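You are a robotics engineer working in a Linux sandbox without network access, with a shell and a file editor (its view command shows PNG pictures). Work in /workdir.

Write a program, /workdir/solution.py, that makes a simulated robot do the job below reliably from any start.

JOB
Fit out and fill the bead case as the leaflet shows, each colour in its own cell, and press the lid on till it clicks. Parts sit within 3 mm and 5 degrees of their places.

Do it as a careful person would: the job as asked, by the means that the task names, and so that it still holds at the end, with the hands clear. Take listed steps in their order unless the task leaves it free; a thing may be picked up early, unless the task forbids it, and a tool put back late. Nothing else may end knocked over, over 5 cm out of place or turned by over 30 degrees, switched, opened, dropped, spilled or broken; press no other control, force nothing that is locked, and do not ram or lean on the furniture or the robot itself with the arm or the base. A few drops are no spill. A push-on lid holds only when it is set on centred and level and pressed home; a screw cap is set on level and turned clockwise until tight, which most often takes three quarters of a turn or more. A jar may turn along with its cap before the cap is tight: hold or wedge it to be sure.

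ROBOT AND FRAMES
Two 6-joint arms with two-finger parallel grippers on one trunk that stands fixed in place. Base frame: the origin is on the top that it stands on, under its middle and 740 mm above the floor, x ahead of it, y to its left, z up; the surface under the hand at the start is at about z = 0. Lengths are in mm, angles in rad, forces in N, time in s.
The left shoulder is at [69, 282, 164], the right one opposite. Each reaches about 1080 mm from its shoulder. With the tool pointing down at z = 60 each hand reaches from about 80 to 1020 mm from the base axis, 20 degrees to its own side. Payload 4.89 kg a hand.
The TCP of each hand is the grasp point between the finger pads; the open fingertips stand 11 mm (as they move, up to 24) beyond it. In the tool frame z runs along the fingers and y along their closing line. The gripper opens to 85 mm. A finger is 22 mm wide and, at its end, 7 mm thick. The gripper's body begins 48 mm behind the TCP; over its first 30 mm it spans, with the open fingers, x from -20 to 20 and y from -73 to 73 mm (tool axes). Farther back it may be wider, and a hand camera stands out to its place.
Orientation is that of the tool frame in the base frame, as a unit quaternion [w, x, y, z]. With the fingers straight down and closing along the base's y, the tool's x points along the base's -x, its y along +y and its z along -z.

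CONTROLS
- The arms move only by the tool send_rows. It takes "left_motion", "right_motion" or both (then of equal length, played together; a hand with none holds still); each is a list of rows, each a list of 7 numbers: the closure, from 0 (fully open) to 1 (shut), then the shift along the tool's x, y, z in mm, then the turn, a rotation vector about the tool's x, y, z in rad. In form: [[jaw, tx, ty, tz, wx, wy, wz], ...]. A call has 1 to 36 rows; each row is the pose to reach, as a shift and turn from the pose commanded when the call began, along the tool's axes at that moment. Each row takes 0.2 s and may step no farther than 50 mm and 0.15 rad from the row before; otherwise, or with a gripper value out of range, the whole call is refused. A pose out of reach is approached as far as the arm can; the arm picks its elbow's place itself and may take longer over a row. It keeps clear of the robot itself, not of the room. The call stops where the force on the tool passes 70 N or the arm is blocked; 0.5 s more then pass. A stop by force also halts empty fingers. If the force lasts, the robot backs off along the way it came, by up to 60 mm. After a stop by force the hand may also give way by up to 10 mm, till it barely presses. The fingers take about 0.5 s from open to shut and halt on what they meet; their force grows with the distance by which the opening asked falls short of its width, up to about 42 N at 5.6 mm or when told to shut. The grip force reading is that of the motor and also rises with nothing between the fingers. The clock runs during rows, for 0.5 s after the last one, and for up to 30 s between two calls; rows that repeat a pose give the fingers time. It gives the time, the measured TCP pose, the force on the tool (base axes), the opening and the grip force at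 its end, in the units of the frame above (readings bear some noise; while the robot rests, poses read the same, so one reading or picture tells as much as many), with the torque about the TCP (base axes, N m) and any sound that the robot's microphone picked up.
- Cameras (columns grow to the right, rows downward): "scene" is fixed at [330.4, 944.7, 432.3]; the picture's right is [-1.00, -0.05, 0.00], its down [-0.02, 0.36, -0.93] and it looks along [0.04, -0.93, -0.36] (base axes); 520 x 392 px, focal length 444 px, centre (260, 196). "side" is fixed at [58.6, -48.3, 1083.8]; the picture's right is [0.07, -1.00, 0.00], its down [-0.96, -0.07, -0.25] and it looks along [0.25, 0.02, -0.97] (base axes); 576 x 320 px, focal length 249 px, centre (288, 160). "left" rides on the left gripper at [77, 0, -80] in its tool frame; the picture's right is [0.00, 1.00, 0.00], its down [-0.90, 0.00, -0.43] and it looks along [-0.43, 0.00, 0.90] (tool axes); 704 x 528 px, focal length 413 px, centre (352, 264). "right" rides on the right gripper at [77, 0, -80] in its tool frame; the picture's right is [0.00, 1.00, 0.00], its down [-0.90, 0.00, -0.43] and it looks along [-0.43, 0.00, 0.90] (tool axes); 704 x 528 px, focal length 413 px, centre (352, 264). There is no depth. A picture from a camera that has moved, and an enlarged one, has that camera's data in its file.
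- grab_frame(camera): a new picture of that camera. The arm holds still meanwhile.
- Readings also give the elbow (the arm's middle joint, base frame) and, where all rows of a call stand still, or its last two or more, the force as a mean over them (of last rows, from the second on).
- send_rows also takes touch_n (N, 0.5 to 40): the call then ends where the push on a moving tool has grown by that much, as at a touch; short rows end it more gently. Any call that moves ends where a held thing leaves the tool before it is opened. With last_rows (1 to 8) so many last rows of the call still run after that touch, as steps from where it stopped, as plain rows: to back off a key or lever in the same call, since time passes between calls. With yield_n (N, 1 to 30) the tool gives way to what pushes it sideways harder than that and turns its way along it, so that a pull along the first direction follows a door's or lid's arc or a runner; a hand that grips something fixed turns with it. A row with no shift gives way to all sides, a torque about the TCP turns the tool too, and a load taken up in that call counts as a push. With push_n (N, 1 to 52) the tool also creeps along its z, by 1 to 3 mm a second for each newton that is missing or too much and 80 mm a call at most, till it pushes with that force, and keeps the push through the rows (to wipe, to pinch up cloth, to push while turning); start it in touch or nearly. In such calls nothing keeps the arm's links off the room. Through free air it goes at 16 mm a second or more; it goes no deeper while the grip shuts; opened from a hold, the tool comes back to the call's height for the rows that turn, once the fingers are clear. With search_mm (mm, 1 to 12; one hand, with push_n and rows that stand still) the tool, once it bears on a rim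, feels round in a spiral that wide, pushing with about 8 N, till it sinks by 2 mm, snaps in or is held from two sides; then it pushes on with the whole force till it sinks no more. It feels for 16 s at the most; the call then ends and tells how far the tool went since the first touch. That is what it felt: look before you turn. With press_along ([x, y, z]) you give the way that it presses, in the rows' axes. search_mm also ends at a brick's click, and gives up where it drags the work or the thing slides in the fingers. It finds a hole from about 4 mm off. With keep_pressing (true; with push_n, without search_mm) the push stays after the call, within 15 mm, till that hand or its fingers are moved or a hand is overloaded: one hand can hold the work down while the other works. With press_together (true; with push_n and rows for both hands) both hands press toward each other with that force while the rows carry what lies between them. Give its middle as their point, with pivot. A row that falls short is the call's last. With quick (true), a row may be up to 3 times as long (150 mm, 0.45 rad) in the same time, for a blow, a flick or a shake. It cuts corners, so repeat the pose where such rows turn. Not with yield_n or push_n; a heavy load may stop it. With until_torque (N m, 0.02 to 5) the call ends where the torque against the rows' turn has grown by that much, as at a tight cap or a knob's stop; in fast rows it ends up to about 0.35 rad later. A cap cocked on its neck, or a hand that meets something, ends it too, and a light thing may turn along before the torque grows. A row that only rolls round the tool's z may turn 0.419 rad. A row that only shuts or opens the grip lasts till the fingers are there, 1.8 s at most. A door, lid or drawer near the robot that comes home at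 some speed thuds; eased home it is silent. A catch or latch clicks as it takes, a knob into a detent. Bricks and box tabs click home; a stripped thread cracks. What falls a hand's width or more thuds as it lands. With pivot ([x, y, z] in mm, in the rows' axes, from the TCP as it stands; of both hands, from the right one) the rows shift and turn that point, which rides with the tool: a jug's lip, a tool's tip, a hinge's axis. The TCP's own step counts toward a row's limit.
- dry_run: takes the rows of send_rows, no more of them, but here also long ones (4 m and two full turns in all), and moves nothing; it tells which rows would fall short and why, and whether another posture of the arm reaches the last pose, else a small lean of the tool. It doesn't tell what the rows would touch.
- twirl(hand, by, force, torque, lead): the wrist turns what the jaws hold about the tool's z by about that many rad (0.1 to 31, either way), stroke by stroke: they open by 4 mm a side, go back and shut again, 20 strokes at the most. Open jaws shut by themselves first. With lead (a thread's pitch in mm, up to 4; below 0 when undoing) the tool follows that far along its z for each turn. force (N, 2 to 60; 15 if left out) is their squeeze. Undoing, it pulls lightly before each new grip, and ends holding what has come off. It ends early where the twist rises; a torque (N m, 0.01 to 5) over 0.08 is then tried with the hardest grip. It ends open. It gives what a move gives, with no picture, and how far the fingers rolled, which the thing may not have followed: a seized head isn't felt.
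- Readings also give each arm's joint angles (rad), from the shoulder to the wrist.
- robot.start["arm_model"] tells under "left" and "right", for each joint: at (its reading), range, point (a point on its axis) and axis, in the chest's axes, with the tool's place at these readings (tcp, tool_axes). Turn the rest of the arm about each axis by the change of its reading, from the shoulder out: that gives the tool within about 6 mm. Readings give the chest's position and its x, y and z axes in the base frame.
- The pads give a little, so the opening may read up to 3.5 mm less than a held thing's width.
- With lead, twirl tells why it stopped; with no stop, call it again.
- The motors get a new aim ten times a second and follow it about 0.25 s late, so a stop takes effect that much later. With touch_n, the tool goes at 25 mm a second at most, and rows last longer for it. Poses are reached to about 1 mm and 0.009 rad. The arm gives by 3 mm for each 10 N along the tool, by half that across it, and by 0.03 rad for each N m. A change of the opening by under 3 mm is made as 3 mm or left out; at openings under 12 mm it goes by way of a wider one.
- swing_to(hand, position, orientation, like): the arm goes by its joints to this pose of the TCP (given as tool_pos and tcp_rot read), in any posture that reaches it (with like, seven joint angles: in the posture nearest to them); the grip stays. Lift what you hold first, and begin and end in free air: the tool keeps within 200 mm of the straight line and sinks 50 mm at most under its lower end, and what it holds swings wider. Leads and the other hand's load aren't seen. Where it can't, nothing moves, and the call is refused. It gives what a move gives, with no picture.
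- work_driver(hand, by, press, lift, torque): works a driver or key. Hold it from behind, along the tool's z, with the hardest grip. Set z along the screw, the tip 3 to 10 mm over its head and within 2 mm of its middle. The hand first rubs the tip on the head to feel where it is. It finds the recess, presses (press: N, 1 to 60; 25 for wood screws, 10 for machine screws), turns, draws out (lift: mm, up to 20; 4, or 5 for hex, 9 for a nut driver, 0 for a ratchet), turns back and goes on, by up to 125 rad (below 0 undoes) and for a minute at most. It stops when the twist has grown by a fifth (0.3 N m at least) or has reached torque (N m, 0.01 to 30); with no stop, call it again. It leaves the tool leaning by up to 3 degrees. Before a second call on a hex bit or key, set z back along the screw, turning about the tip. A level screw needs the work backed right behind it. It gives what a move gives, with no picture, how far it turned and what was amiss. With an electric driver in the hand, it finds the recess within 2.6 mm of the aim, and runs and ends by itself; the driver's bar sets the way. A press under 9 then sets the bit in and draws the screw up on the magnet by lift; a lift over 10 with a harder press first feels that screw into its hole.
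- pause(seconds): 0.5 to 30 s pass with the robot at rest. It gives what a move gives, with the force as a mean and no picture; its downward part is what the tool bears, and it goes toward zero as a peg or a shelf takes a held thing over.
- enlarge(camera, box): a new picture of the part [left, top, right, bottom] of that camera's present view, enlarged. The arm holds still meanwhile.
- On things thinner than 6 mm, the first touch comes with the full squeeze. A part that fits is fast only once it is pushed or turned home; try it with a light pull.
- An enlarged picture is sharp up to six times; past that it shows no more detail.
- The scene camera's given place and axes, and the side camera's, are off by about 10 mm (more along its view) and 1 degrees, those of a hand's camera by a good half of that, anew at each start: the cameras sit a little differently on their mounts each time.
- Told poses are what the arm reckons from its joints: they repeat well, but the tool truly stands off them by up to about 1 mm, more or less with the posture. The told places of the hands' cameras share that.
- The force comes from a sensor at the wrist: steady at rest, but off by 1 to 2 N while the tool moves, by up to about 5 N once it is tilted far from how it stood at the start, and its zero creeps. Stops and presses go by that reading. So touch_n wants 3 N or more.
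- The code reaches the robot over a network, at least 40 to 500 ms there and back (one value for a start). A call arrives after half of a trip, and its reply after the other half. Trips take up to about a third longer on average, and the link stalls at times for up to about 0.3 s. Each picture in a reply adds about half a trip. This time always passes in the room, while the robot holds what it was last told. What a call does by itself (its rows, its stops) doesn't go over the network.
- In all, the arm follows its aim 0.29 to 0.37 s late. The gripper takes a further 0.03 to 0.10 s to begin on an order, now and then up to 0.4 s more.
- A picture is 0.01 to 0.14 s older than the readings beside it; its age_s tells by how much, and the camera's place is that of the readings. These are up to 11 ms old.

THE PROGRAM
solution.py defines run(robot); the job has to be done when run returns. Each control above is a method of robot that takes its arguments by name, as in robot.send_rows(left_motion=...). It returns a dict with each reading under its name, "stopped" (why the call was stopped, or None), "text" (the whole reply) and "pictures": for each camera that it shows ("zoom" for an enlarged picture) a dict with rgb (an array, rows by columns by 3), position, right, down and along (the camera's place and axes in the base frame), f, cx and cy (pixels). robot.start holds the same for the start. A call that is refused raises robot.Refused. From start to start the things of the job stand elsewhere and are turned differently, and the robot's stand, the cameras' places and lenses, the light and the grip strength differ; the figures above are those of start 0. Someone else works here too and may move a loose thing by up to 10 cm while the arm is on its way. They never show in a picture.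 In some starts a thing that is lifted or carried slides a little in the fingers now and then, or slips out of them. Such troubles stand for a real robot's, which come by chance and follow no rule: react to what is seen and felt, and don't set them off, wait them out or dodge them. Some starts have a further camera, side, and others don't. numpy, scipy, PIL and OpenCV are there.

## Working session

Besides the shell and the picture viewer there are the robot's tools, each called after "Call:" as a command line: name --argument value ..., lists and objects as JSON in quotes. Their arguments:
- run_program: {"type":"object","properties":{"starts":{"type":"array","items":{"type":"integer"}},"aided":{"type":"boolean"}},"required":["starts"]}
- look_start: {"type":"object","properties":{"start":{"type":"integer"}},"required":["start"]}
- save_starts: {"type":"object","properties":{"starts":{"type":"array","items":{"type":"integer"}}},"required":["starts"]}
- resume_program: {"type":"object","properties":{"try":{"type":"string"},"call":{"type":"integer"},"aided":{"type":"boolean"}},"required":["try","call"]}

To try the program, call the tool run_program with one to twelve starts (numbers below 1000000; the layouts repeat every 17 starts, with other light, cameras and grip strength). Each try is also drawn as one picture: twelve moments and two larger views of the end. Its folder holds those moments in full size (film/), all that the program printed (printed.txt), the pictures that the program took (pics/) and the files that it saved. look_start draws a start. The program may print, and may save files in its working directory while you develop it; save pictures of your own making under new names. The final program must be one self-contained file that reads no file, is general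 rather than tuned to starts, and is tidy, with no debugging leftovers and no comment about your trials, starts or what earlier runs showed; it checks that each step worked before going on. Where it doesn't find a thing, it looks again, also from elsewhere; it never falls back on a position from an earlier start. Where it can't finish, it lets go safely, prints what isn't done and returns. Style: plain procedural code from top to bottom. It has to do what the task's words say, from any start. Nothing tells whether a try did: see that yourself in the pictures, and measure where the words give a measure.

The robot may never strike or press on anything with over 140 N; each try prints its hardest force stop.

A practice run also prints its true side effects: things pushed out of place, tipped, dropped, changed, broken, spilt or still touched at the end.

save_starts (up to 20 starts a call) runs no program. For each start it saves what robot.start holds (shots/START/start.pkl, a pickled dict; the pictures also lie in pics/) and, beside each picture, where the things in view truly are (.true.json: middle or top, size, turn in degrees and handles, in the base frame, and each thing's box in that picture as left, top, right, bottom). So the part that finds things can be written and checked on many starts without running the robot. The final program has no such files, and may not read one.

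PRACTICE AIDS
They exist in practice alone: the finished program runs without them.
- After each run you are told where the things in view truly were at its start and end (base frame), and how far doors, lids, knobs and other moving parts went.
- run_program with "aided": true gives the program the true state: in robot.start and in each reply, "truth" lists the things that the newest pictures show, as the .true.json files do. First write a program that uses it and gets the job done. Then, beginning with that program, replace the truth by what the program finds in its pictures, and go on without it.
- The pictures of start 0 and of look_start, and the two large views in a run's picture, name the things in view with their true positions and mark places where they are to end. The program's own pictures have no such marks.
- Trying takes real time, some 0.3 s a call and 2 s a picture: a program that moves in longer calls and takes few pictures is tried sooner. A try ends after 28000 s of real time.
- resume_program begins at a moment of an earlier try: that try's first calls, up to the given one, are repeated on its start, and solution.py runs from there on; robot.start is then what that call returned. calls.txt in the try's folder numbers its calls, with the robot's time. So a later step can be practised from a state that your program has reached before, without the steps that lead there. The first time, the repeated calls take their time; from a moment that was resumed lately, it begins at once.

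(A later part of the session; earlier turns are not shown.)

```bash
cd /workdir && ls && ls runs && wc -l src/* dev/* && cat src/10_head.py src/20_arm.py
```

```text
dev
mont.py
pics
runs
shots
solution.py
src
start0
tmp
002_start0
003_start0
003_start10
003_start3
004_start0
004_start3
005_start0
006_start0
007_start0
008_start0
009_start0
009_start5
010_start5
   73 src/10_head.py
  201 src/20_arm.py
  167 src/aided_main.py
   21 src/dev_trace.py
   76 dev/ba.py
   35 dev/base.py
   53 dev/fitcol.py
   31 dev/ortho.py
  657 total
"""Fit out and fill the bead case as its leaflet shows, then press the lid on.

Lengths are in mm.  A hand's pose is [x, y, z, yaw, pitch, roll] with the angles in degrees;
at zero angles the fingers point down and close along y.  A thing's pose has the same form.
The case's own x runs along it to the right and its y from the label to the ribbed back wall.
"""
import cv2
import numpy as np
from scipy.ndimage import map_coordinates
from scipy.optimize import least_squares, linear_sum_assignment
from scipy.spatial.transform import Rotation

HANDS = ("left", "right")
SIDE = {"left": 1, "right": -1}
OTHER = {"left": "right", "right": "left"}
DOWN = np.diag([-1.0, 1.0, -1.0])
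UP = np.array([0.0, 0.0, 1.0, 0.0, 0.0, 0.0])

state = {}


# ---------------------------------------------------------------- geometry

def pose(x, y, z, yaw=0.0, pitch=0.0, roll=0.0):
    return np.array([x, y, z, yaw, pitch, roll], float)


def axes(p):
    a, b, c = np.radians(p[3:6])
    ca, sa, cb, sb, cc, sc = np.cos(a), np.sin(a), np.cos(b), np.sin(b), np.cos(c), np.sin(c)
    return np.array([[ca * cb, ca * sb * sc - sa * cc, ca * sb * cc + sa * sc],
                     [sa * cb, sa * sb * sc + ca * cc, sa * sb * cc - ca * sc],
                     [-sb, cb * sc, cb * cc]])


def pose_of(position, matrix):
    pitch = np.arctan2(-matrix[2, 0], np.hypot(matrix[0, 0], matrix[1, 0]))
    angles = [np.arctan2(matrix[1, 0], matrix[0, 0]), pitch, np.arctan2(matrix[2, 1], matrix[2, 2])]
    return np.r_[position, np.degrees(angles)]


def to_world(p, points):
    return np.asarray(points, float) @ axes(p).T + p[:3]


def to_local(p, points):
    return (np.asarray(points, float) - p[:3]) @ axes(p)


def compose(a, b):
    return pose_of(to_world(a, b[:3]), axes(a) @ axes(b))


def inverse(p):
    return pose_of(-p[:3] @ axes(p), axes(p).T)


def wrap(angle, period=360.0):
    return (angle + period / 2) % period - period / 2


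def apart(a, b):
    return float(np.hypot(a[0] - b[0], a[1] - b[1]))


def backed_off(p, distance):
    return np.r_[to_world(p, [0, 0, distance]), p[3:]]


def tip_reach(opening):
    """How far the fingertips stand beyond the TCP at this opening."""
    return np.interp(opening, [0, 17, 34, 47, 59, 72, 85], [23.8, 24.0, 23.1, 21.5, 19.0, 15.5, 11.0])


# ---------------------------------------------------------------- reach

# Spheres that enclose a hand, in the axes of its pose: x, y, z, radius.
HAND_SPHERES = np.array([[0, 44, 0, 17], [0, -44, 0, 17], [0, 54, 45, 25], [0, -54, 45, 25], [0, 0, 90, 53],
                         [0, 0, 130, 53], [0, 0, 180, 42], [0, 0, 242, 53], [-82, 0, 102, 22]], float)
MAST = [([33, 0, 0], [-2, 0, 78], 33), ([4, 0, 100], [-104, 0, 500], 15)]


def arm_posture(hand, p):
    """Inverse kinematics of the elbow-up arm: its joint angles and joint places, or None."""
    side, turn = SIDE[hand], axes(p)
    base = np.array([60.0, 420.0 * side, 164.0])
    wrist = p[:3] + 242 * turn[:, 2]
    span = apart(wrist, base)
    if span < 140:
        return None
    heading = np.arctan2(wrist[1] - base[1], wrist[0] - base[0]) + side * np.arcsin(134 / span)
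    ahead = np.array([np.cos(heading), np.sin(heading), 0])
    across = np.array([-ahead[1], ahead[0], 0])
    link = np.cross(across, turn[:, 2])
    bend = np.linalg.norm(link)
    if bend < 0.3:
        return None
    link /= bend
    middle = wrist - 100 * link
    inner = middle + 127 * side * across
    out, rise = (inner - base) @ ahead, inner[2] - base[2]
    cos_elbow = (out ** 2 + rise ** 2 - 425 ** 2 - 392 ** 2) / (2 * 425 * 392)
    if abs(cos_elbow) > 0.98:
        return None
    elbow = np.arccos(cos_elbow)
    shoulder = np.arctan2(out, rise) - np.arctan2(392 * np.sin(elbow), 425 + 392 * cos_elbow)
    nod = shoulder + elbow + np.arctan2(link[2], link @ ahead)
    spin = np.arctan2(np.cross(link, turn[:, 0]) @ turn[:, 2], link @ turn[:, 0])
    if elbow > 2.84 or shoulder < -1.6 or not -1.1 < nod < 4.7 or abs(spin) > 3.0:
        return None
    inward = -side * across
    upper = 425 * (np.sin(shoulder) * ahead + [0, 0, np.cos(shoulder)])
    links = [(base * [1, 1, 0], base + [0, 0, 8], 95), (base, base + 139 * inward, 85),
             (base + 138 * inward, base + 138 * inward + upper, 55)]
    return {"yaw": np.degrees(heading + spin), "wrist": [middle, inner], "links": links}


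def distance_to_segment(points, a, b):
    a, b = np.asarray(a, float), np.asarray(b, float)
    share = np.clip((points - a) @ (b - a) / max((b - a) @ (b - a), 1e-9), 0, 1)
    return np.linalg.norm(points - a - share[:, None] * (b - a), axis=1)


def clearance(hand, p):
    """The least gap between the hand and the robot's own body, the table's far side and the leaflets."""
    arm = arm_posture(hand, p)
    if arm is None:
        return -100.0
    points = np.vstack([to_world(p, HAND_SPHERES[:, :3]), arm["wrist"]])
    radii = np.r_[HAND_SPHERES[:, 3], 53, 53]
    gaps = [(distance_to_segment(points, a, b) - radius - radii).min() for a, b, radius in arm["links"] + MAST]
    return float(min(gaps))


def unwound(hand, p):
    """The same pose with the yaw counted the way the wrist has to turn to it."""
    arm = arm_posture(hand, p)
    p = np.array(p, float)
    if arm is not None:
        p[3] = arm["yaw"] + wrap(p[3] - arm["yaw"])
    return p


def steps(start, poses, stride=40.0):
    """Poses along the way, close enough together to be rows."""
    out = []
    for goal in poses:
        change = goal - start
        count = int(max(np.linalg.norm(change[:3]) / stride, np.abs(change[3:]).sum() / 7.5)) + 1
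        out += [start + change * (i + 1) / count for i in range(count)]
        start = goal
    return out


def way_clearance(hand, start, poses):
    return min(clearance(hand, p) for p in steps(start, poses))


def route(hand, start, goal):
    """Poses that lead to the goal, no lower than the lower end, and keep clear of the robot."""
    goal = unwound(hand, goal)
    level = max(start[2], goal[2])
    ways = [[goal]]
    for x, y, z in ((330, 180, level), (330, 180, level + 60), (400, 280, level + 40), (280, 60, level + 40)):
        at = [x, y * SIDE[hand], z]
        leave, arrive = np.r_[at, start[3:]], np.r_[at, goal[3:]]
        ways += [[(leave + arrive) / 2, goal], [leave, arrive, goal],
                 [leave * [1, 1, 1, 1, 0, 0], arrive * [1, 1, 1, 1, 0, 0], goal]]
    enough = min(15.0, clearance(hand, start) - 1, clearance(hand, goal) - 1)
    best = None
    for way in ways:
        gap = way_clearance(hand, start, way)
        if gap >= enough:
            return way
        if best is None or gap > best[0]:
            best = gap, way
    return best[1]


# ---------------------------------------------------------------- motion

def measured(hand):
    reply = state["reply"]
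    w, x, y, z = reply[hand + "_tcp_rot"]
    return pose_of(reply[hand + "_tool_pos"], Rotation.from_quat([x, y, z, w]).as_matrix() @ DOWN)


def opening(hand):
    return state["reply"][hand + "_opening"]


def rows_for(hand, poses):
    """Rows that take the hand from the pose now commanded through these poses."""
    origin = state["commanded"][hand]
    tool = axes(origin) @ DOWN
    closure = float(np.clip(1 - state["jaw"][hand] / 85, 0, 1))
    return [[closure, *((p[:3] - origin[:3]) @ tool),
             *Rotation.from_matrix(tool.T @ axes(p) @ DOWN).as_rotvec()] for p in poses]


def batches(start, poses):
    """Split a row of poses into calls that are short enough and turn by less than half a turn."""
    batch = []
    for p in poses:
        if len(batch) == 36 or (batch and np.abs(p[3:] - start[3:]).sum() > 160):
            yield batch
            start, batch = batch[-1], []
        batch.append(p)
    yield batch


def move(hand, poses, stride=40.0, rest=0, **options):
    """Go straight through the poses.  Returns why the hand stopped early, or None."""
    path = steps(state["at"][hand], poses, stride)
    for batch in batches(state["at"][hand], path + path[-1:] * rest):
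        reply = state["robot"].send_rows(**{hand + "_motion": rows_for(hand, batch)}, **options)
        state["reply"] = reply
        trace("move", hand, batch[-1], reply)
        now = measured(hand)
        if reply["stopped"]:
            fine = steps(state["at"][hand], batch, 0.5)
            misses = [np.linalg.norm(p[:3] - now[:3]) + np.abs(wrap(p[3:] - now[3:])).sum() * 0.2 for p in fine]
            reached = fine[int(np.argmin(misses))]
            state["at"][hand] = reached
            state["commanded"][hand] = reached if min(misses) < 3 else now
            return reply["stopped"]
        state["at"][hand] = state["commanded"][hand] = batch[-1]
    return None


def settle(hand, goal):
    """Go to a pose in free air and take out what the arm falls short of it."""
    stop = move(hand, [goal], rest=1)
    for _ in range(2):
        now = measured(hand)
        error = compose(inverse(goal), now)
        if stop or (np.abs(error[:3]).max() < 0.55 and np.abs(error[3:]).max() < 0.35):
            break
        state["commanded"][hand] = now
        stop = move(hand, [goal], rest=1)
    return stop


def travel(hand, goal, stride=40.0):
    """Go to a pose above the things on the table, rising first and sinking last."""
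    start = state["at"][hand]
    goal = unwound(hand, goal)
    way = route(hand, start, goal)
    return move(hand, way, stride, rest=1)


def grip(hand, width):
    state["jaw"][hand] = width
    return move(hand, [state["at"][hand]], rest=2)


def in_reach(hand, poses):
    """Ask the robot whether it could go through these poses."""
    rows = rows_for(hand, steps(state["at"][hand], poses, 150.0)[::1])
    keep = sorted(set(np.linspace(0, len(rows) - 1, min(len(rows), 36)).round().astype(int)))
    try:
        return "short" not in state["robot"].dry_run(**{hand + "_motion": [rows[i] for i in keep]})["text"]
    except state["robot"].Refused:
        return False


def park(hand):
    goal = pose(430, 430 * SIDE[hand], 330)
    if np.abs(state["at"][hand] - goal).max() > 1:
        rise = max(0.0, 200 - state["at"][hand][2]) if state["at"][hand][0] > 250 else 0
        if rise:
            move(hand, [state["at"][hand] + UP * rise])
        travel(hand, goal)
```

```bash
cd /workdir && cat src/dev_trace.py src/aided_main.py
```

```text
# ---- development only
import pickle
LOG = []
_f = None
def note(*a):
    global _f
    if _f is None:
        _f = open("trace.txt", "w")
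    print(*[np.round(x, 1).tolist() if isinstance(x, np.ndarray) else (round(float(x), 2) if isinstance(x, (float, np.floating)) else x) for x in a], file=_f, flush=True)
def trace(kind, hand, p, reply):
    extra = [l for l in reply["text"].split("\n") if not l.startswith(("left_", "right_", "left j", "right j", "chest", "time_s"))]
    note("   ", reply["time_s"], hand[0], p, "err", measured(hand)[:3] - p[:3], "F", reply[hand + "_contact_force"], "op", reply[hand + "_opening"], reply[hand + "_grasp_force"], *extra)
def keep(tag, hand, picture, reply, **more):
    ok, png = cv2.imencode(".png", picture["rgb"][..., ::-1], [cv2.IMWRITE_PNG_COMPRESSION, 1])
    LOG.append(dict(tag=tag, hand=hand, pic={k: v for k, v in picture.items() if k != "rgb"}, png=png, truth=reply.get("truth"),
                    read={k: v for k, v in state["reply"].items() if k not in ("pictures", "truth", "text")}, **more))
    note("  pic", len(LOG) - 1, tag, hand)
def dump():
    pickle.dump(LOG, open("log.pkl", "wb"))


def snap(hand, tag, **more):
    r = state["robot"].grab_frame(camera=hand)
    keep(tag, hand, r["pictures"][hand], r, **more)
    t = r["truth"]
    return t["things"] if isinstance(t, dict) else t

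def tpose(t):
    return pose(t["centre"][0], t["centre"][1], t["centre"][2], t["yaw"])

def nearest(things, name, p):
    c = [t for t in things if t["name"] == name]
    return min(c, key=lambda t: np.linalg.norm(np.array(t["centre"]) - p[:3])) if c else None

def aim(target, yaw, pitch, dist, roll=0.0, lift=0.15):
    p = pose(0, 0, 0, yaw, pitch, roll); R = axes(p)
    along = R @ [0.43, 0, -0.903]; down = R @ [0.903, 0, 0.43]
    p[:3] = np.array(target) - along * dist + down * dist * lift - R @ [-77, 0, 80]
    return p

def report(hand, name, things, tag):
    t = nearest(things, name, measured(hand))
    if t: note("HELD", tag, name, to_local(measured(hand), t["centre"]), "yaw", wrap(t["yaw"] - measured(hand)[3]), "tilt", t["tilt"], t["centre"])

def pot_grasps(hand, c, z):
    out = []
    for pitch in (0, -20, 20, -35, 35, -50, 50):
        for yaw in range(-180, 180, 15):
            g = pose(c[0], c[1], z, yaw, pitch); g = backed_off(g, tip_reach(33) - 9 - (4 if pitch else 0)); g[2] += 0 if not pitch else -5
            g = unwound(hand, g)
            gap = min(clearance(hand, g), clearance(hand, g + UP * 12), clearance(hand, backed_off(g, 60)))
            if gap > 0:
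                out.append((abs(pitch) + (15 if pitch else 0) + abs(yaw) * 0.05 + max(0, 25 - gap) * 1.5, g))
    return [g for _, g in sorted(out, key=lambda a: a[0])]

def run(robot):
    state.update(robot=robot, reply=robot.start, jaw={h: 85 for h in HANDS})
    state["commanded"] = {h: measured(h) for h in HANDS}
    state["at"] = {h: measured(h) * [1, 1, 1, 0, 0, 0] for h in HANDS}
    try:
        job(robot)
    except Exception:
        import traceback; traceback.print_exc(); note(traceback.format_exc())
    dump()

def job(robot):
    t = robot.start["truth"]; T = t["things"] if isinstance(t, dict) else t
    for h in HANDS:
        move(h, [state["at"][h] * [1, 1, 0, 1, 1, 1] + UP * 345])
    for h in HANDS: park(h)
    case = tpose(nearest(T, "bead case", np.zeros(3))); case[2] = 0
    seen = list(T)
    for h in ("right", "left"):
        s = SIDE[h]
        for p in [pose(440, 300 * s, 340, 0, 20), pose(440, 60 * s, 340, 0, 20), pose(300, 40 * s, 340, 0, 30), pose(330, 230 * s, 330, 0, 40), pose(340, 230 * s, 190, 0, 60)]:
            travel(h, p); seen += snap(h, "survey")
        for yaw, pitch, dist in [(0, 25, 300), (0, -15, 260), (-80, 0, 240), (-150, 5, 260), (-80, 35, 250), (70, 0, 240)]:
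            travel(h, aim([case[0], case[1], 40], yaw * s, pitch, dist)); snap(h, "cal")
        if h == "right": park(h)
    things = {}
    for t in seen: things[(t["name"], round(t["centre"][0] / 8), round(t["centre"][1] / 8))] = t
    T = list(things.values())
    h = "left"
    def look_case(h):
        t = nearest(snap(h, "case"), "bead case", np.zeros(3)); c = tpose(t); c[2] = 0
        return c
    travel("right", aim([case[0], case[1], 75], 70, -25, 340))
    for name, slots in (("long divider", [(0, 17), (0, -34)]), ("short divider", [(-45, 13.1), (0, 13.1), (45, 13.1)])):
        for t, slot in zip([t for t in T if t["name"] == name], slots):
            d = tpose(t); long = name[0] == "l"
            note("==", name, d)
            goal = compose(case, pose(slot[0], slot[1], 18, 0 if long else 90))
            best = None
            for flip in (0, 180):
                for gflip in ((0, 180) if long else (0,)):
                    off = (-10 if flip == 0 else 10) if long else -21.5
                    g = pose(off, 0, 15 - 15 + 23.9, flip)
                    a, b = compose(d, g), compose(compose(goal, pose(0, 0, 0, gflip)), g)
                    gap = min(clearance(h, a), clearance(h, b), 30) - 0.05 * (abs(wrap(a[3])) + abs(wrap(b[3])))
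                    if best is None or gap > best[0]: best = gap, g, gflip
            _, g, gflip = best
            state["jaw"][h] = 24
            travel(h, compose(d, g) + UP * 80)
            d = tpose(nearest(snap(h, "hover " + name), name, d))
            a = unwound(h, compose(d, g))
            settle(h, a + UP * 25); move(h, [a], touch_n=8); grip(h, 0)
            move(h, [a + UP * 20], stride=8); move(h, [a + UP * 65])
            report(h, name, snap(h, "lifted " + name), "lifted")
            b = unwound(h, compose(compose(goal, pose(0, 0, 0, gflip)), g))
            travel(h, b + UP * 60)
            th = snap(h, "over " + name); report(h, name, th, "over"); snap("right", "watch " + name)
            t2 = nearest(th, "bead case", np.zeros(3))
            if t2: case = tpose(t2); case[2] = 0
            goal = compose(case, pose(slot[0], slot[1], 18, 0 if long else 90))
            b = unwound(h, compose(compose(goal, pose(0, 0, 0, gflip)), g))
            settle(h, b + UP * 54)
            stop = move(h, [b - UP * 2], stride=4, touch_n=10)
            note("INSERT", name, "left", measured(h)[2] - b[2])
            grip(h, 14); move(h, [b + UP * 80]); report(h, name, snap(h, "placed " + name), "placed")
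    park("right")
    pots = [t for t in T if t["name"] == "bead pot"]
    note("pots", len(pots))
    cells = [(-22.5, 43), (22.5, 43), (-68, 43), (68, 43), (-68, -8.5), (-22.5, -8.5), (22.5, -8.5), (68, -8.5)]
    for t, cell in zip(pots, cells):
        c = tpose(t); note("== pot", c, cell)
        h = "left" if c[1] > -20 else "right"
        park(OTHER[h])
        while True:
            for k, g in enumerate(pot_grasps(h, c, 42)):
                if in_reach(h, route(h, state["at"][h], backed_off(g, 60)) + [g, g + UP * 12]): break
            else:
                note("NO GRASP"); g = None; break
            note("grasp", k, g, clearance(h, g))
            state["jaw"][h] = 52
            travel(h, backed_off(g, 60))
            t2 = nearest(snap(h, "hover pot"), "bead pot", c)
            if apart(tpose(t2), c) > 3:
                note("MOVED", c, t2["centre"]); c = tpose(t2); continue
            move(h, [g], touch_n=8); grip(h, 0); snap(h, "gripped pot")
            move(h, [g + UP * 12], stride=8)
            if g[4] == 0: break
            move(h, [backed_off(g, 60) + UP * 25])
            for spot in [(x, y * SIDE[h]) for x in (220, 260, 180, 300) for y in (150, 190, 110, 230)]:
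                ok = all(np.linalg.norm(np.maximum(np.abs(to_local(tpose(o), [spot[0], spot[1], 0])[:2]) - np.array(o["size"][:2]) / 2, 0)) > 45 for o in T)
                if ok: break
            rel = compose(inverse(pose(c[0], c[1], 0, g[3])), g)
            e = unwound(h, compose(pose(spot[0], spot[1], 0, 0 if g[4] > 0 else -90 * SIDE[h]), rel))
            travel(h, e + UP * 62); move(h, [e - UP * 3], stride=5, touch_n=4); grip(h, 52); move(h, [backed_off(e, 70)])
            c = pose(spot[0], spot[1], 21)
        if g is None: continue
        move(h, [g + UP * 65]); report(h, "bead pot", snap(h, "lifted pot"), "lifted")
        corner = cell[1] > 0
        yaw = min((wrap(case[3] + k) for k in (0, 180)), key=lambda a: abs(wrap(a + 30 * SIDE[h])))
        b = pose(*to_world(case, [cell[0], cell[1], g[2] + 3]), yaw)
        travel(h, b + UP * 60)
        th = snap(h, "over pot"); report(h, "bead pot", th, "over")
        settle(h, b + UP * 54)
        if corner: move(h, [b + UP * (53 - 36)], stride=4, touch_n=5)
        else: move(h, [b - UP * 2], stride=4, touch_n=5)
        grip(h, 38); move(h, [b + UP * 80]); th = snap(h, "placed pot")
        t2 = nearest(th, "bead pot", b); note("POT", cell, to_local(case, t2["centre"]), t2["tilt"])
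    c = tpose(nearest(T, "clip box", np.zeros(3))); h = "left" if c[1] > -20 else "right"; park(OTHER[h]); note("== clip", c)
    gs = [compose(c, pose(0, 0, 20 - 10 + 24, f)) for f in (0, 180)]
    g = unwound(h, max(gs, key=lambda g: clearance(h, g))); note(g, clearance(h, g))
    state["jaw"][h] = 40
    travel(h, g + UP * 80); snap(h, "hover clip"); settle(h, g + UP * 25); move(h, [g], touch_n=8); grip(h, 0); move(h, [g + UP * 65])
    report(h, "clip box", snap(h, "lifted clip"), "lifted")
    yaw = min((wrap(case[3] + k) for k in (0, 180)), key=lambda a: abs(wrap(a + 30 * SIDE[h])))
    b = pose(*to_world(case, [0, -54.5, g[2] + 3]), yaw)
    travel(h, b + UP * 60); report(h, "clip box", snap(h, "over clip"), "over"); settle(h, b + UP * 54)
    move(h, [b + UP * 20], stride=4, touch_n=5); grip(h, 26); move(h, [b + UP * 80])
    t2 = nearest(snap(h, "placed clip"), "clip box", b); note("CLIP", to_local(case, t2["centre"]), t2["tilt"], wrap(t2["yaw"] - case[3], 180))
    travel(h, aim([case[0], case[1], 40], yaw, 25, 260)); snap(h, "filled")
    c = tpose(nearest(T, "case lid", np.zeros(3))); h = "right"; park("left"); note("== lid", c)
    gs = [compose(c, pose(0, 0, 19 - 16 + 24, f)) for f in (0, 180)]
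    g = unwound(h, min(gs, key=lambda g: abs(wrap(g[3] - 20)))); note(g, clearance(h, g))
    state["jaw"][h] = 40
    travel(h, g + UP * 90); snap(h, "hover lid"); settle(h, g + UP * 25); move(h, [g], touch_n=8); grip(h, 0); move(h, [g + UP * 65])
    report(h, "case lid", snap(h, "lifted lid"), "lifted")
    yaw = min((wrap(case[3] + k) for k in (0, 180)), key=lambda a: abs(wrap(a + 30 * SIDE[h])))
    b = pose(*to_world(case, [0, 0, g[2] + 44]), yaw)
    travel(h, b + UP * 22); report(h, "case lid", snap(h, "over lid"), "over"); settle(h, b + UP * 14)
    move(h, [b - UP * 3], stride=2, touch_n=5); note("LID touch", measured(h)[2] - b[2])
    for i in range(7):
        move(h, [state["at"][h] - UP * 2], rest=1); note("LID", measured(h)[2] - b[2])
    move(h, [b]); grip(h, 40); move(h, [b + UP * 80]); t2 = nearest(snap(h, "placed lid"), "case lid", b); note("LID", to_local(case, t2["centre"]), t2["tilt"])
    park(h)
```

```bash
cd /workdir && grep -n "" runs/010_start5/trace.txt | cut -c1-230 | sed -n '60,125p'
```

```text
60:    91.2 l [396.7, 305.0, 42.9, 88.0, 0.0, 0.0] err [0.2, 0.2, 0.0] F [0.3, 0.8, 0.0] op 2.8 39.6
61:    92.6 l [396.7, 305.0, 62.9, 88.0, 0.0, 0.0] err [0.2, 0.2, 0.0] F [0.6, 0.7, -0.6] op 2.8 39.7
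62:    93.8 l [396.7, 305.0, 107.9, 88.0, 0.0, 0.0] err [0.5, 0.1, 0.1] F [0.1, 0.6, -1.1] op 2.8 39.8
63:  pic 23 lifted long divider left
64:HELD lifted long divider [10.0, -0.5, -24.0] yaw -179.89 tilt 0 [398.0, 315.0, 84.0]
65:    99.0 l [301.3, 90.3, 102.6, -66.0, 0.0, 0.0] err [1.0, 0.2, 0.0] F [0.6, 0.4, -0.5] op 2.8 39.9
66:    100.5 l [287.6, 59.6, 101.9, -88.0, 0.0, 0.0] err [1.1, 0.0, -0.2] F [0.4, 0.5, -0.6] op 2.8 39.8
67:  pic 24 over long divider left
68:HELD over long divider [9.6, 0.0, -26.7] yaw -179.94 tilt 1 [289.0, 50.0, 75.0]
69:  pic 25 watch long divider right
70:    102.2 l [287.6, 59.6, 95.9, -88.0, 0.0, 0.0] err [0.7, 0.2, -0.5] F [0.1, -0.2, 0.2] op 2.8 39.3
71:    103.3 l [287.6, 59.6, 95.9, -88.0, 0.0, 0.0] err [0.6, 0.3, 0.4] F [0.8, 0.6, -0.7] op 2.8 39.9
72:    104.5 l [287.6, 59.6, 95.9, -88.0, 0.0, 0.0] err [-0.5, -0.4, -0.5] F [0.8, 0.9, -0.2] op 2.8 39.7
73:    108.4 l [287.6, 59.6, 39.9, -88.0, 0.0, 0.0] err [0.1, -0.4, 5.5] F [-0.5, 0.9, 0.8] op 2.8 39.7 stopped in row 15 (left hand): the force on the tool changed by as much as was asked; the commanded pose now lies on the row's
74:INSERT long divider left 3.5
75:    110.0 l [287.6, 59.6, 45.5, -88.0, 0.0, 0.0] err [-0.7, -0.5, -0.2] F [0.5, 0.9, -0.3] op 14.0 0.1
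76:    111.2 l [287.6, 59.6, 121.9, -88.0, 0.0, 0.0] err [-0.1, -0.5, -0.3] F [0.1, 0.4, -0.8] op 14.0 0.1
77:  pic 26 placed long divider left
78:HELD placed long divider [10.4, 0.6, -102.7] yaw -179.95 tilt 0 [288.0, 48.0, 19.0]
79:== long divider [364.0, 316.0, 19.0, -92.0, 0.0, 0.0]
80:    116.5 l [354.1, 275.2, 122.8, 66.0, 0.0, 0.0] err [-1.2, -0.0, -0.7] F [-0.5, 0.1, 0.0] op 24.0 0.1
81:    118.0 l [363.7, 306.0, 122.9, 88.0, 0.0, 0.0] err [-1.5, -0.2, -0.8] F [0.9, 0.6, -1.0] op 24.0 0.1
82:  pic 27 hover long divider left
83:    119.6 l [363.7, 306.0, 67.9, 88.0, 0.0, 0.0] err [-1.6, 0.5, -0.5] F [0.3, 0.5, -0.2] op 24.0 0.2
84:    120.8 l [363.7, 306.0, 67.9, 88.0, 0.0, 0.0] err [0.3, -0.3, -0.8] F [0.4, 0.3, -0.3] op 24.0 0.0
85:    121.9 l [363.7, 306.0, 67.9, 88.0, 0.0, 0.0] err [0.1, -0.3, 0.1] F [-0.4, 0.3, -0.1] op 24.0 0.0
86:    123.7 l [363.7, 306.0, 42.9, 88.0, 0.0, 0.0] err [-0.5, -0.1, 0.5] F [0.2, -0.1, -0.4] op 24.0 0.0
87:    125.2 l [363.7, 306.0, 42.9, 88.0, 0.0, 0.0] err [-0.5, -0.1, 0.5] F [0.7, 0.0, 0.1] op 2.8 39.5
88:    126.6 l [363.7, 306.0, 62.9, 88.0, 0.0, 0.0] err [-0.1, -0.4, 0.6] F [0.0, 0.2, -0.1] op 2.8 39.3
89:    127.8 l [363.7, 306.0, 107.9, 88.0, 0.0, 0.0] err [-0.3, -0.5, 0.9] F [0.2, 0.1, -0.7] op 2.8 39.7
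90:  pic 28 lifted long divider left
91:HELD lifted long divider [10.4, -0.3, -24.8] yaw 179.94 tilt 0 [364.0, 316.0, 84.0]
92:    133.0 l [252.5, 88.8, 102.6, -66.0, 0.0, 0.0] err [0.1, -0.9, -0.1] F [0.2, 0.6, -0.1] op 2.8 39.9
93:    134.5 l [236.7, 57.8, 101.9, -88.0, 0.0, 0.0] err [1.0, -0.5, -0.3] F [0.0, 1.4, -0.7] op 2.8 39.6
94:  pic 29 over long divider left
95:HELD over long divider [10.3, -0.1, -24.6] yaw 179.73 tilt 0 [238.0, 47.0, 77.0]
96:  pic 30 watch long divider right
97:    136.2 l [235.7, 56.8, 95.9, -88.0, 0.0, 0.0] err [-0.2, -0.8, -0.7] F [0.5, 0.1, -0.5] op 2.8 39.7
98:    137.3 l [235.7, 56.8, 95.9, -88.0, 0.0, 0.0] err [0.5, 0.4, 0.5] F [0.1, 1.0, -0.4] op 2.8 39.0
99:    138.5 l [235.7, 56.8, 95.9, -88.0, 0.0, 0.0] err [0.0, -0.1, 0.1] F [0.1, 0.9, -0.6] op 2.8 39.9
100:    142.4 l [235.7, 56.8, 39.9, -88.0, 0.0, 0.0] err [0.1, -0.3, 6.2] F [0.1, 0.9, 0.7] op 2.8 39.3 stopped in row 15 (left hand): the force on the tool changed by as much as was asked; the commanded pose now lies on the row's
101:INSERT long divider left 4.2
102:    143.9 l [235.7, 56.8, 46.0, -88.0, 0.0, 0.0] err [0.1, -0.4, 0.0] F [-0.5, 1.3, -0.4] op 14.0 0.0
103:    145.1 l [235.7, 56.8, 121.9, -88.0, 0.0, 0.0] err [0.3, 0.1, 0.3] F [0.1, 0.7, -0.7] op 14.0 0.0
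104:  pic 31 placed long divider left
105:HELD placed long divider [10.2, -0.9, -103.3] yaw 179.73 tilt 0 [236.0, 46.0, 19.0]
106:== short divider [265.0, 319.0, 19.0, -92.0, 0.0, 0.0]
107:    147.9 l [265.8, 340.5, 122.9, -92.0, 0.0, 0.0] err [-0.4, -0.6, -1.7] F [0.1, 0.5, -0.6] op 24.0 0.0
108:  pic 32 hover short divider left
109:    149.5 l [265.8, 340.5, 67.9, -92.0, 0.0, 0.0] err [-0.3, -0.3, -1.4] F [0.3, 0.5, 0.0] op 24.0 0.0
110:    150.7 l [265.8, 340.5, 67.9, -92.0, 0.0, 0.0] err [0.1, 0.3, -0.2] F [0.4, 0.9, -0.7] op 24.0 0.1
111:    151.8 l [265.8, 340.5, 42.9, -92.0, 0.0, 0.0] err [0.0, 0.4, 15.2] F [0.6, 0.5, -0.5] op 24.0 0.0 left hand out of reach, approached as far as the arm can: row 1 (row 1: the arm would meet the robot's body; short by 16.0 m
112:    153.5 l [265.8, 340.5, 42.9, -92.0, 0.0, 0.0] err [0.0, 0.4, 15.2] F [0.8, 0.5, -0.5] op 0.0 35.6
113:    154.9 l [265.8, 340.5, 62.9, -92.0, 0.0, 0.0] err [-0.1, 0.4, 15.0] F [-0.6, 0.5, -1.0] op 0.0 36.0
114:    156.0 l [265.8, 340.5, 107.9, -92.0, 0.0, 0.0] err [-0.4, -0.5, 15.2] F [0.5, 0.5, -1.3] op 0.0 36.3
115:  pic 33 lifted short divider left
116:HELD lifted short divider [21.1, 0.3, -104.1] yaw 0.27 tilt 0 [265.0, 319.0, 19.0]
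117:    159.8 l [260.0, 92.7, 101.9, 2.0, 0.0, 0.0] err [-1.0, -0.4, 15.2] F [0.4, 0.7, -0.1] op 0.0 36.2
118:  pic 34 over short divider left
119:HELD over short divider [12.7, 226.2, -98.6] yaw -93.83 tilt 0 [265.0, 319.0, 19.0]
120:  pic 35 watch short divider right
121:    161.6 l [260.0, 91.7, 95.9, 2.0, 0.0, 0.0] err [-0.8, -0.2, 14.7] F [0.0, 0.7, -0.7] op 0.0 36.7
122:    162.8 l [260.0, 91.7, 95.9, 2.0, 0.0, 0.0] err [-0.3, 0.6, -0.1] F [0.6, 0.9, -0.1] op 0.0 36.2
123:    163.9 l [260.0, 91.7, 95.9, 2.0, 0.0, 0.0] err [0.2, -0.6, -0.1] F [-0.2, 0.8, -0.8] op 0.0 36.0
124:    167.7 l [260.0, 91.7, 39.9, 2.0, 0.0, 0.0] err [0.8, -0.9, 0.5] F [0.2, 0.8, -0.5] op 0.0 36.4
125:INSERT short divider left -1.5
```

```bash
cd /workdir && grep -n "" runs/010_start5/trace.txt | cut -c1-230 | sed -n '225,340p'
```

```text
225:    285.0 l [162.0, 219.2, 102.9, -60.0, 20.0, 0.0] err [-0.1, 0.6, 0.8] F [-0.4, 0.0, 0.4] op 52.0 0.1
226:  pic 57 hover pot left
227:    288.4 l [151.7, 237.0, 46.5, -60.0, 20.0, 0.0] err [0.2, 0.6, 1.3] F [-0.3, -0.5, 0.8] op 52.0 0.0
228:    289.9 l [151.7, 237.0, 46.5, -60.0, 20.0, 0.0] err [0.3, 0.4, 1.5] F [-0.6, 0.2, 4.4] op 33.5 44.9
229:  pic 58 gripped pot left
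230:    291.4 l [151.7, 237.0, 58.5, -60.0, 20.0, 0.0] err [0.1, 0.4, 0.4] F [-0.5, 0.2, -0.2] op 33.5 44.8
231:    292.6 l [162.0, 219.2, 127.9, -60.0, 20.0, 0.0] err [0.5, 0.4, 0.9] F [-0.4, 0.3, -0.4] op 33.5 44.7
232:    295.2 l [223.5, 190.0, 108.5, -0.0, 20.0, 0.0] err [0.7, -0.1, 0.2] F [-0.5, -0.5, -0.2] op 33.5 45.0
233:    298.9 l [223.5, 190.0, 43.5, -0.0, 20.0, 0.0] err [0.0, 0.2, 4.6] F [-1.1, -0.9, 1.0] op 33.5 44.7 stopped in row 14 (left hand): the force on the tool changed by as much as was asked; the commanded pose now lies on the ro
234:    300.4 l [223.5, 190.0, 48.2, -0.0, 20.0, 0.0] err [0.0, 0.2, -0.2] F [-1.5, -0.8, 0.0] op 52.0 0.2
235:    301.6 l [247.4, 190.0, 112.3, -0.0, 20.0, 0.0] err [0.2, -0.1, -0.1] F [-1.1, -0.5, -0.5] op 52.0 0.0
236:grasp 0 [220.0, 190.0, 56.2, -0.0, 0.0, 0.0] 45.12
237:    303.4 l [220.0, 190.0, 116.2, -0.0, 0.0, 0.0] err [0.6, -0.4, 0.0] F [0.4, 0.6, -0.9] op 52.0 0.1
238:  pic 59 hover pot left
239:    306.8 l [220.0, 190.0, 56.2, -0.0, 0.0, 0.0] err [-0.3, 0.2, -0.1] F [0.1, 0.3, -0.1] op 52.0 0.0
240:    308.4 l [220.0, 190.0, 56.2, -0.0, 0.0, 0.0] err [0.2, 0.1, 0.3] F [-0.8, 0.7, 2.2] op 34.0 45.0
241:  pic 60 gripped pot left
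242:    309.8 l [220.0, 190.0, 68.2, -0.0, 0.0, 0.0] err [-0.2, 0.1, -0.5] F [0.5, 0.6, -1.1] op 34.0 44.9
243:    311.0 l [220.0, 190.0, 121.2, -0.0, 0.0, 0.0] err [-0.1, 0.2, -0.2] F [-0.4, 0.4, -1.0] op 34.0 44.5
244:  pic 61 lifted pot left
245:HELD lifted bead pot [1.3, -0.3, -36.0] yaw 153.23 tilt 1 [221.0, 190.0, 85.0]
246:    314.7 l [310.6, 116.5, 119.2, -88.0, 0.0, 0.0] err [0.3, -0.2, -0.9] F [0.0, 0.6, -0.4] op 34.0 44.6
247:  pic 62 over pot left
248:HELD over bead pot [1.3, 0.1, -35.3] yaw 152.89 tilt 1 [311.0, 115.0, 83.0]
249:    316.1 l [310.6, 116.5, 113.2, -88.0, 0.0, 0.0] err [0.1, -0.2, -0.3] F [0.1, 0.7, 0.0] op 34.0 44.6
250:    318.9 l [310.6, 116.5, 76.2, -88.0, 0.0, 0.0] err [0.2, -0.3, -0.4] F [0.5, 1.2, -0.7] op 34.0 44.1
251:    320.2 l [310.6, 116.5, 76.2, -88.0, 0.0, 0.0] err [0.2, -0.3, -0.4] F [0.1, 0.7, -0.3] op 38.0 0.1
252:    321.4 l [310.6, 116.5, 139.2, -88.0, 0.0, 0.0] err [0.1, -0.2, -0.5] F [0.0, 0.5, -0.6] op 38.0 0.0
253:  pic 63 placed pot left
254:POT (-68, 43) [-66.5, 43.3, 25.0] 0
255:== pot [143.0, -70.0, 21.0, 109.0, 0.0, 0.0] (68, 43)
256:    322.8 l [310.6, 116.5, 200.0, -88.0, 0.0, 0.0] err [-0.4, 0.0, -0.9] F [-0.2, 0.7, -1.0] op 38.0 0.2
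257:    326.1 l [430.0, 430.0, 330.0, 0.0, 0.0, 0.0] err [1.4, -0.8, 0.2] F [-0.1, 0.3, -0.6] op 38.0 0.1
258:grasp 0 [143.0, -70.0, 56.2, 0.0, 0.0, 0.0] 62.13
259:    330.0 r [143.0, -70.0, 116.2, 0.0, 0.0, 0.0] err [-0.7, 0.4, 0.3] F [-0.1, 0.3, -0.2] op 52.0 0.1
260:  pic 64 hover pot right
261:    333.3 r [143.0, -70.0, 56.2, 0.0, 0.0, 0.0] err [-0.2, 0.6, 0.9] F [0.5, 0.7, 0.3] op 52.0 0.0
262:    334.9 r [143.0, -70.0, 56.2, 0.0, 0.0, 0.0] err [-0.2, 0.6, 1.4] F [0.4, 0.8, 0.0] op 34.0 45.4
263:  pic 65 gripped pot right
264:    336.4 r [143.0, -70.0, 68.2, 0.0, 0.0, 0.0] err [-0.1, 0.6, 0.8] F [0.6, 0.9, -0.7] op 34.0 44.7
265:    337.5 r [143.0, -70.0, 121.2, 0.0, 0.0, 0.0] err [-0.3, 0.4, 0.7] F [0.7, 0.7, -0.6] op 34.0 44.9
266:  pic 66 lifted pot right
267:HELD lifted bead pot [0.2, -0.3, -36.9] yaw 108.89 tilt 0 [143.0, -70.0, 85.0]
268:    341.3 r [315.3, -19.5, 119.2, 92.0, 0.0, 0.0] err [-0.6, 0.9, 0.9] F [0.5, 0.1, -0.1] op 34.0 43.9
269:  pic 67 over pot right
270:HELD over bead pot [0.5, -0.0, -36.1] yaw 109.05 tilt 0 [315.0, -18.0, 84.0]
271:    342.7 r [315.3, -19.5, 113.2, 92.0, 0.0, 0.0] err [-0.5, 1.2, 1.5] F [0.5, 0.5, 0.3] op 34.0 44.5
272:    343.9 r [315.3, -19.5, 113.2, 92.0, 0.0, 0.0] err [-0.0, -0.0, -0.6] F [0.8, 1.0, -0.1] op 34.0 44.1
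273:    345.0 r [315.3, -19.5, 113.2, 92.0, 0.0, 0.0] err [0.1, -0.4, 0.4] F [0.3, 0.8, -0.5] op 34.0 44.1
274:    347.8 r [315.3, -19.5, 76.2, 92.0, 0.0, 0.0] err [-0.2, -0.3, 0.2] F [0.3, 0.5, 0.2] op 34.0 45.3
275:    349.3 r [315.3, -19.5, 76.2, 92.0, 0.0, 0.0] err [-0.2, -0.3, 0.3] F [0.5, 0.5, 0.3] op 38.0 0.2
276:    350.5 r [315.3, -19.5, 139.2, 92.0, 0.0, 0.0] err [-0.0, -0.3, 0.4] F [0.4, 0.3, -0.5] op 38.0 0.0
277:  pic 68 placed pot right
278:POT (68, 43) [67.5, 42.7, 25.0] 0
279:== pot [67.0, 280.0, 21.0, 88.0, 0.0, 0.0] (-68, -8.5)
280:    351.9 r [315.3, -19.5, 200.0, 92.0, 0.0, 0.0] err [-0.1, -0.4, 0.4] F [0.2, 0.6, -0.2] op 38.0 0.2
281:    355.5 r [430.0, -430.0, 330.0, 0.0, 0.0, 0.0] err [0.9, -0.7, -0.5] F [0.0, 0.8, -0.3] op 38.0 0.0
282:grasp 0 [65.5, 274.4, 45.3, 75.0, -35.0, 0.0] 27.24
283:    360.3 l [56.6, 241.1, 94.5, 75.0, -35.0, 0.0] err [0.2, 0.7, -0.1] F [0.9, 1.2, 0.9] op 52.0 0.1
284:  pic 69 hover pot left
285:    363.7 l [65.5, 274.4, 45.3, 75.0, -35.0, 0.0] err [0.2, 0.4, 0.5] F [-0.3, 1.4, 1.0] op 52.0 0.0
286:    365.2 l [65.5, 274.4, 45.3, 75.0, -35.0, 0.0] err [0.2, 0.2, 0.7] F [-0.4, 1.9, 4.3] op 33.2 44.6
287:  pic 70 gripped pot left
288:    366.6 l [65.5, 274.4, 57.3, 75.0, -35.0, 0.0] err [-0.1, 0.5, -0.0] F [0.7, 1.1, 0.2] op 33.2 44.9
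289:    367.8 l [56.6, 241.1, 119.5, 75.0, -35.0, 0.0] err [0.0, 0.2, 0.6] F [0.1, 1.2, -0.1] op 33.2 44.4
290:    373.0 l [330.0, 180.0, 119.5, -82.8, -35.0, 0.0] err [0.3, -0.3, -0.4] F [0.8, 3.4, -2.4] op 33.2 45.0 left hand out of reach, approached as far as the arm can: row 22 (row 22: the arm would meet the robot's body; short by
291:    373.9 l [220.0, 195.8, 107.3, -90.0, -35.0, 0.0] err [110.3, -16.1, 11.8] F [0.9, 3.2, -2.7] op 33.2 44.2 left hand out of reach, approached as far as the arm can: row 1 (row 1: the arm would meet the robot's body; short b
292:    374.9 l [220.0, 195.8, 42.3, -90.0, -35.0, 0.0] err [110.3, -16.0, 76.8] F [0.8, 3.0, -2.6] op 33.2 44.4 left hand out of reach, approached as far as the arm can: row 1 (row 1: the arm would meet the robot's body; short by
293:    376.4 l [220.0, 195.8, 42.3, -90.0, -35.0, 0.0] err [110.3, -15.9, 75.7] F [0.6, 2.8, -2.2] op 51.5 0.0
294:    377.6 l [220.0, 236.0, 102.7, -90.0, -35.0, 0.0] err [72.0, -42.5, 76.7] F [1.1, 2.3, -2.6] op 51.5 0.1
295:grasp 0 [220.0, 190.0, 56.2, -0.0, 0.0, 0.0] 45.12
296:    382.4 l [220.0, 190.0, 116.2, -0.0, 0.0, 0.0] err [115.6, -12.0, 76.2] F [0.5, 0.2, -0.6] op 51.5 0.1
297:  pic 71 hover pot left
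298:MOVED [220.0, 190.0, 21.0, 0.0, 0.0, 0.0] [311.0, 115.0, 25.0]
299:grasp 0 [311.0, 115.0, 56.2, 0.0, 0.0, 0.0] 151.53
300:    384.5 l [311.0, 115.0, 116.2, 0.0, 0.0, 0.0] err [126.6, 123.0, 76.4] F [-0.1, 0.5, -0.4] op 51.5 0.0
301:  pic 72 hover pot left
302:    387.9 l [311.0, 115.0, 56.2, 0.0, 0.0, 0.0] err [126.1, 123.0, 76.3] F [0.4, 0.5, 0.1] op 51.5 0.1
303:    389.6 l [311.0, 115.0, 56.2, 0.0, 0.0, 0.0] err [126.0, 123.0, 76.1] F [0.4, 0.4, 0.4] op 0.0 36.0
304:  pic 73 gripped pot left
305:    391.1 l [311.0, 115.0, 68.2, 0.0, 0.0, 0.0] err [126.1, 123.0, 76.1] F [0.2, 0.0, -0.9] op 0.0 36.6
306:    392.2 l [311.0, 115.0, 121.2, 0.0, 0.0, 0.0] err [125.8, 123.0, 76.2] F [-0.2, 1.0, -0.5] op 0.0 35.8
307:  pic 74 lifted pot left
308:HELD lifted bead pot [-82.8, 37.3, -176.5] yaw 2.95 tilt 180 [373.0, 173.0, 21.0]
309:    395.8 l [259.1, 114.7, 119.2, -88.0, 0.0, 0.0] err [160.4, 74.1, 75.7] F [0.4, 1.2, -0.9] op 0.0 36.5
310:  pic 75 over pot left
311:HELD over bead pot [-38.9, -28.8, -174.1] yaw 90.72 tilt 180 [373.0, 173.0, 21.0]
312:    397.2 l [259.1, 114.7, 113.2, -88.0, 0.0, 0.0] err [160.5, 74.3, 75.9] F [0.1, 0.5, -1.0] op 0.0 35.7
313:Traceback (most recent call last):
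314:  File "solution.py", line 336, in run
315:    job(robot)
316:    ~~~^^^^^^^
317:  File "solution.py", line 432, in job
318:    settle(h, b + UP * 54)
319:    ~~~~~~^^^^^^^^^^^^^^^^
320:  File "solution.py", line 240, in settle
321:    stop = move(hand, [goal], rest=1)
322:  File "solution.py", line 216, in move
323:    reply = state["robot"].send_rows(**{hand + "_motion": rows_for(hand, batch)}, **options)
326:           ~~~~~~~~~~~~^^
329:Refused: row 1 steps farther than a row can; nothing moved
330:
```

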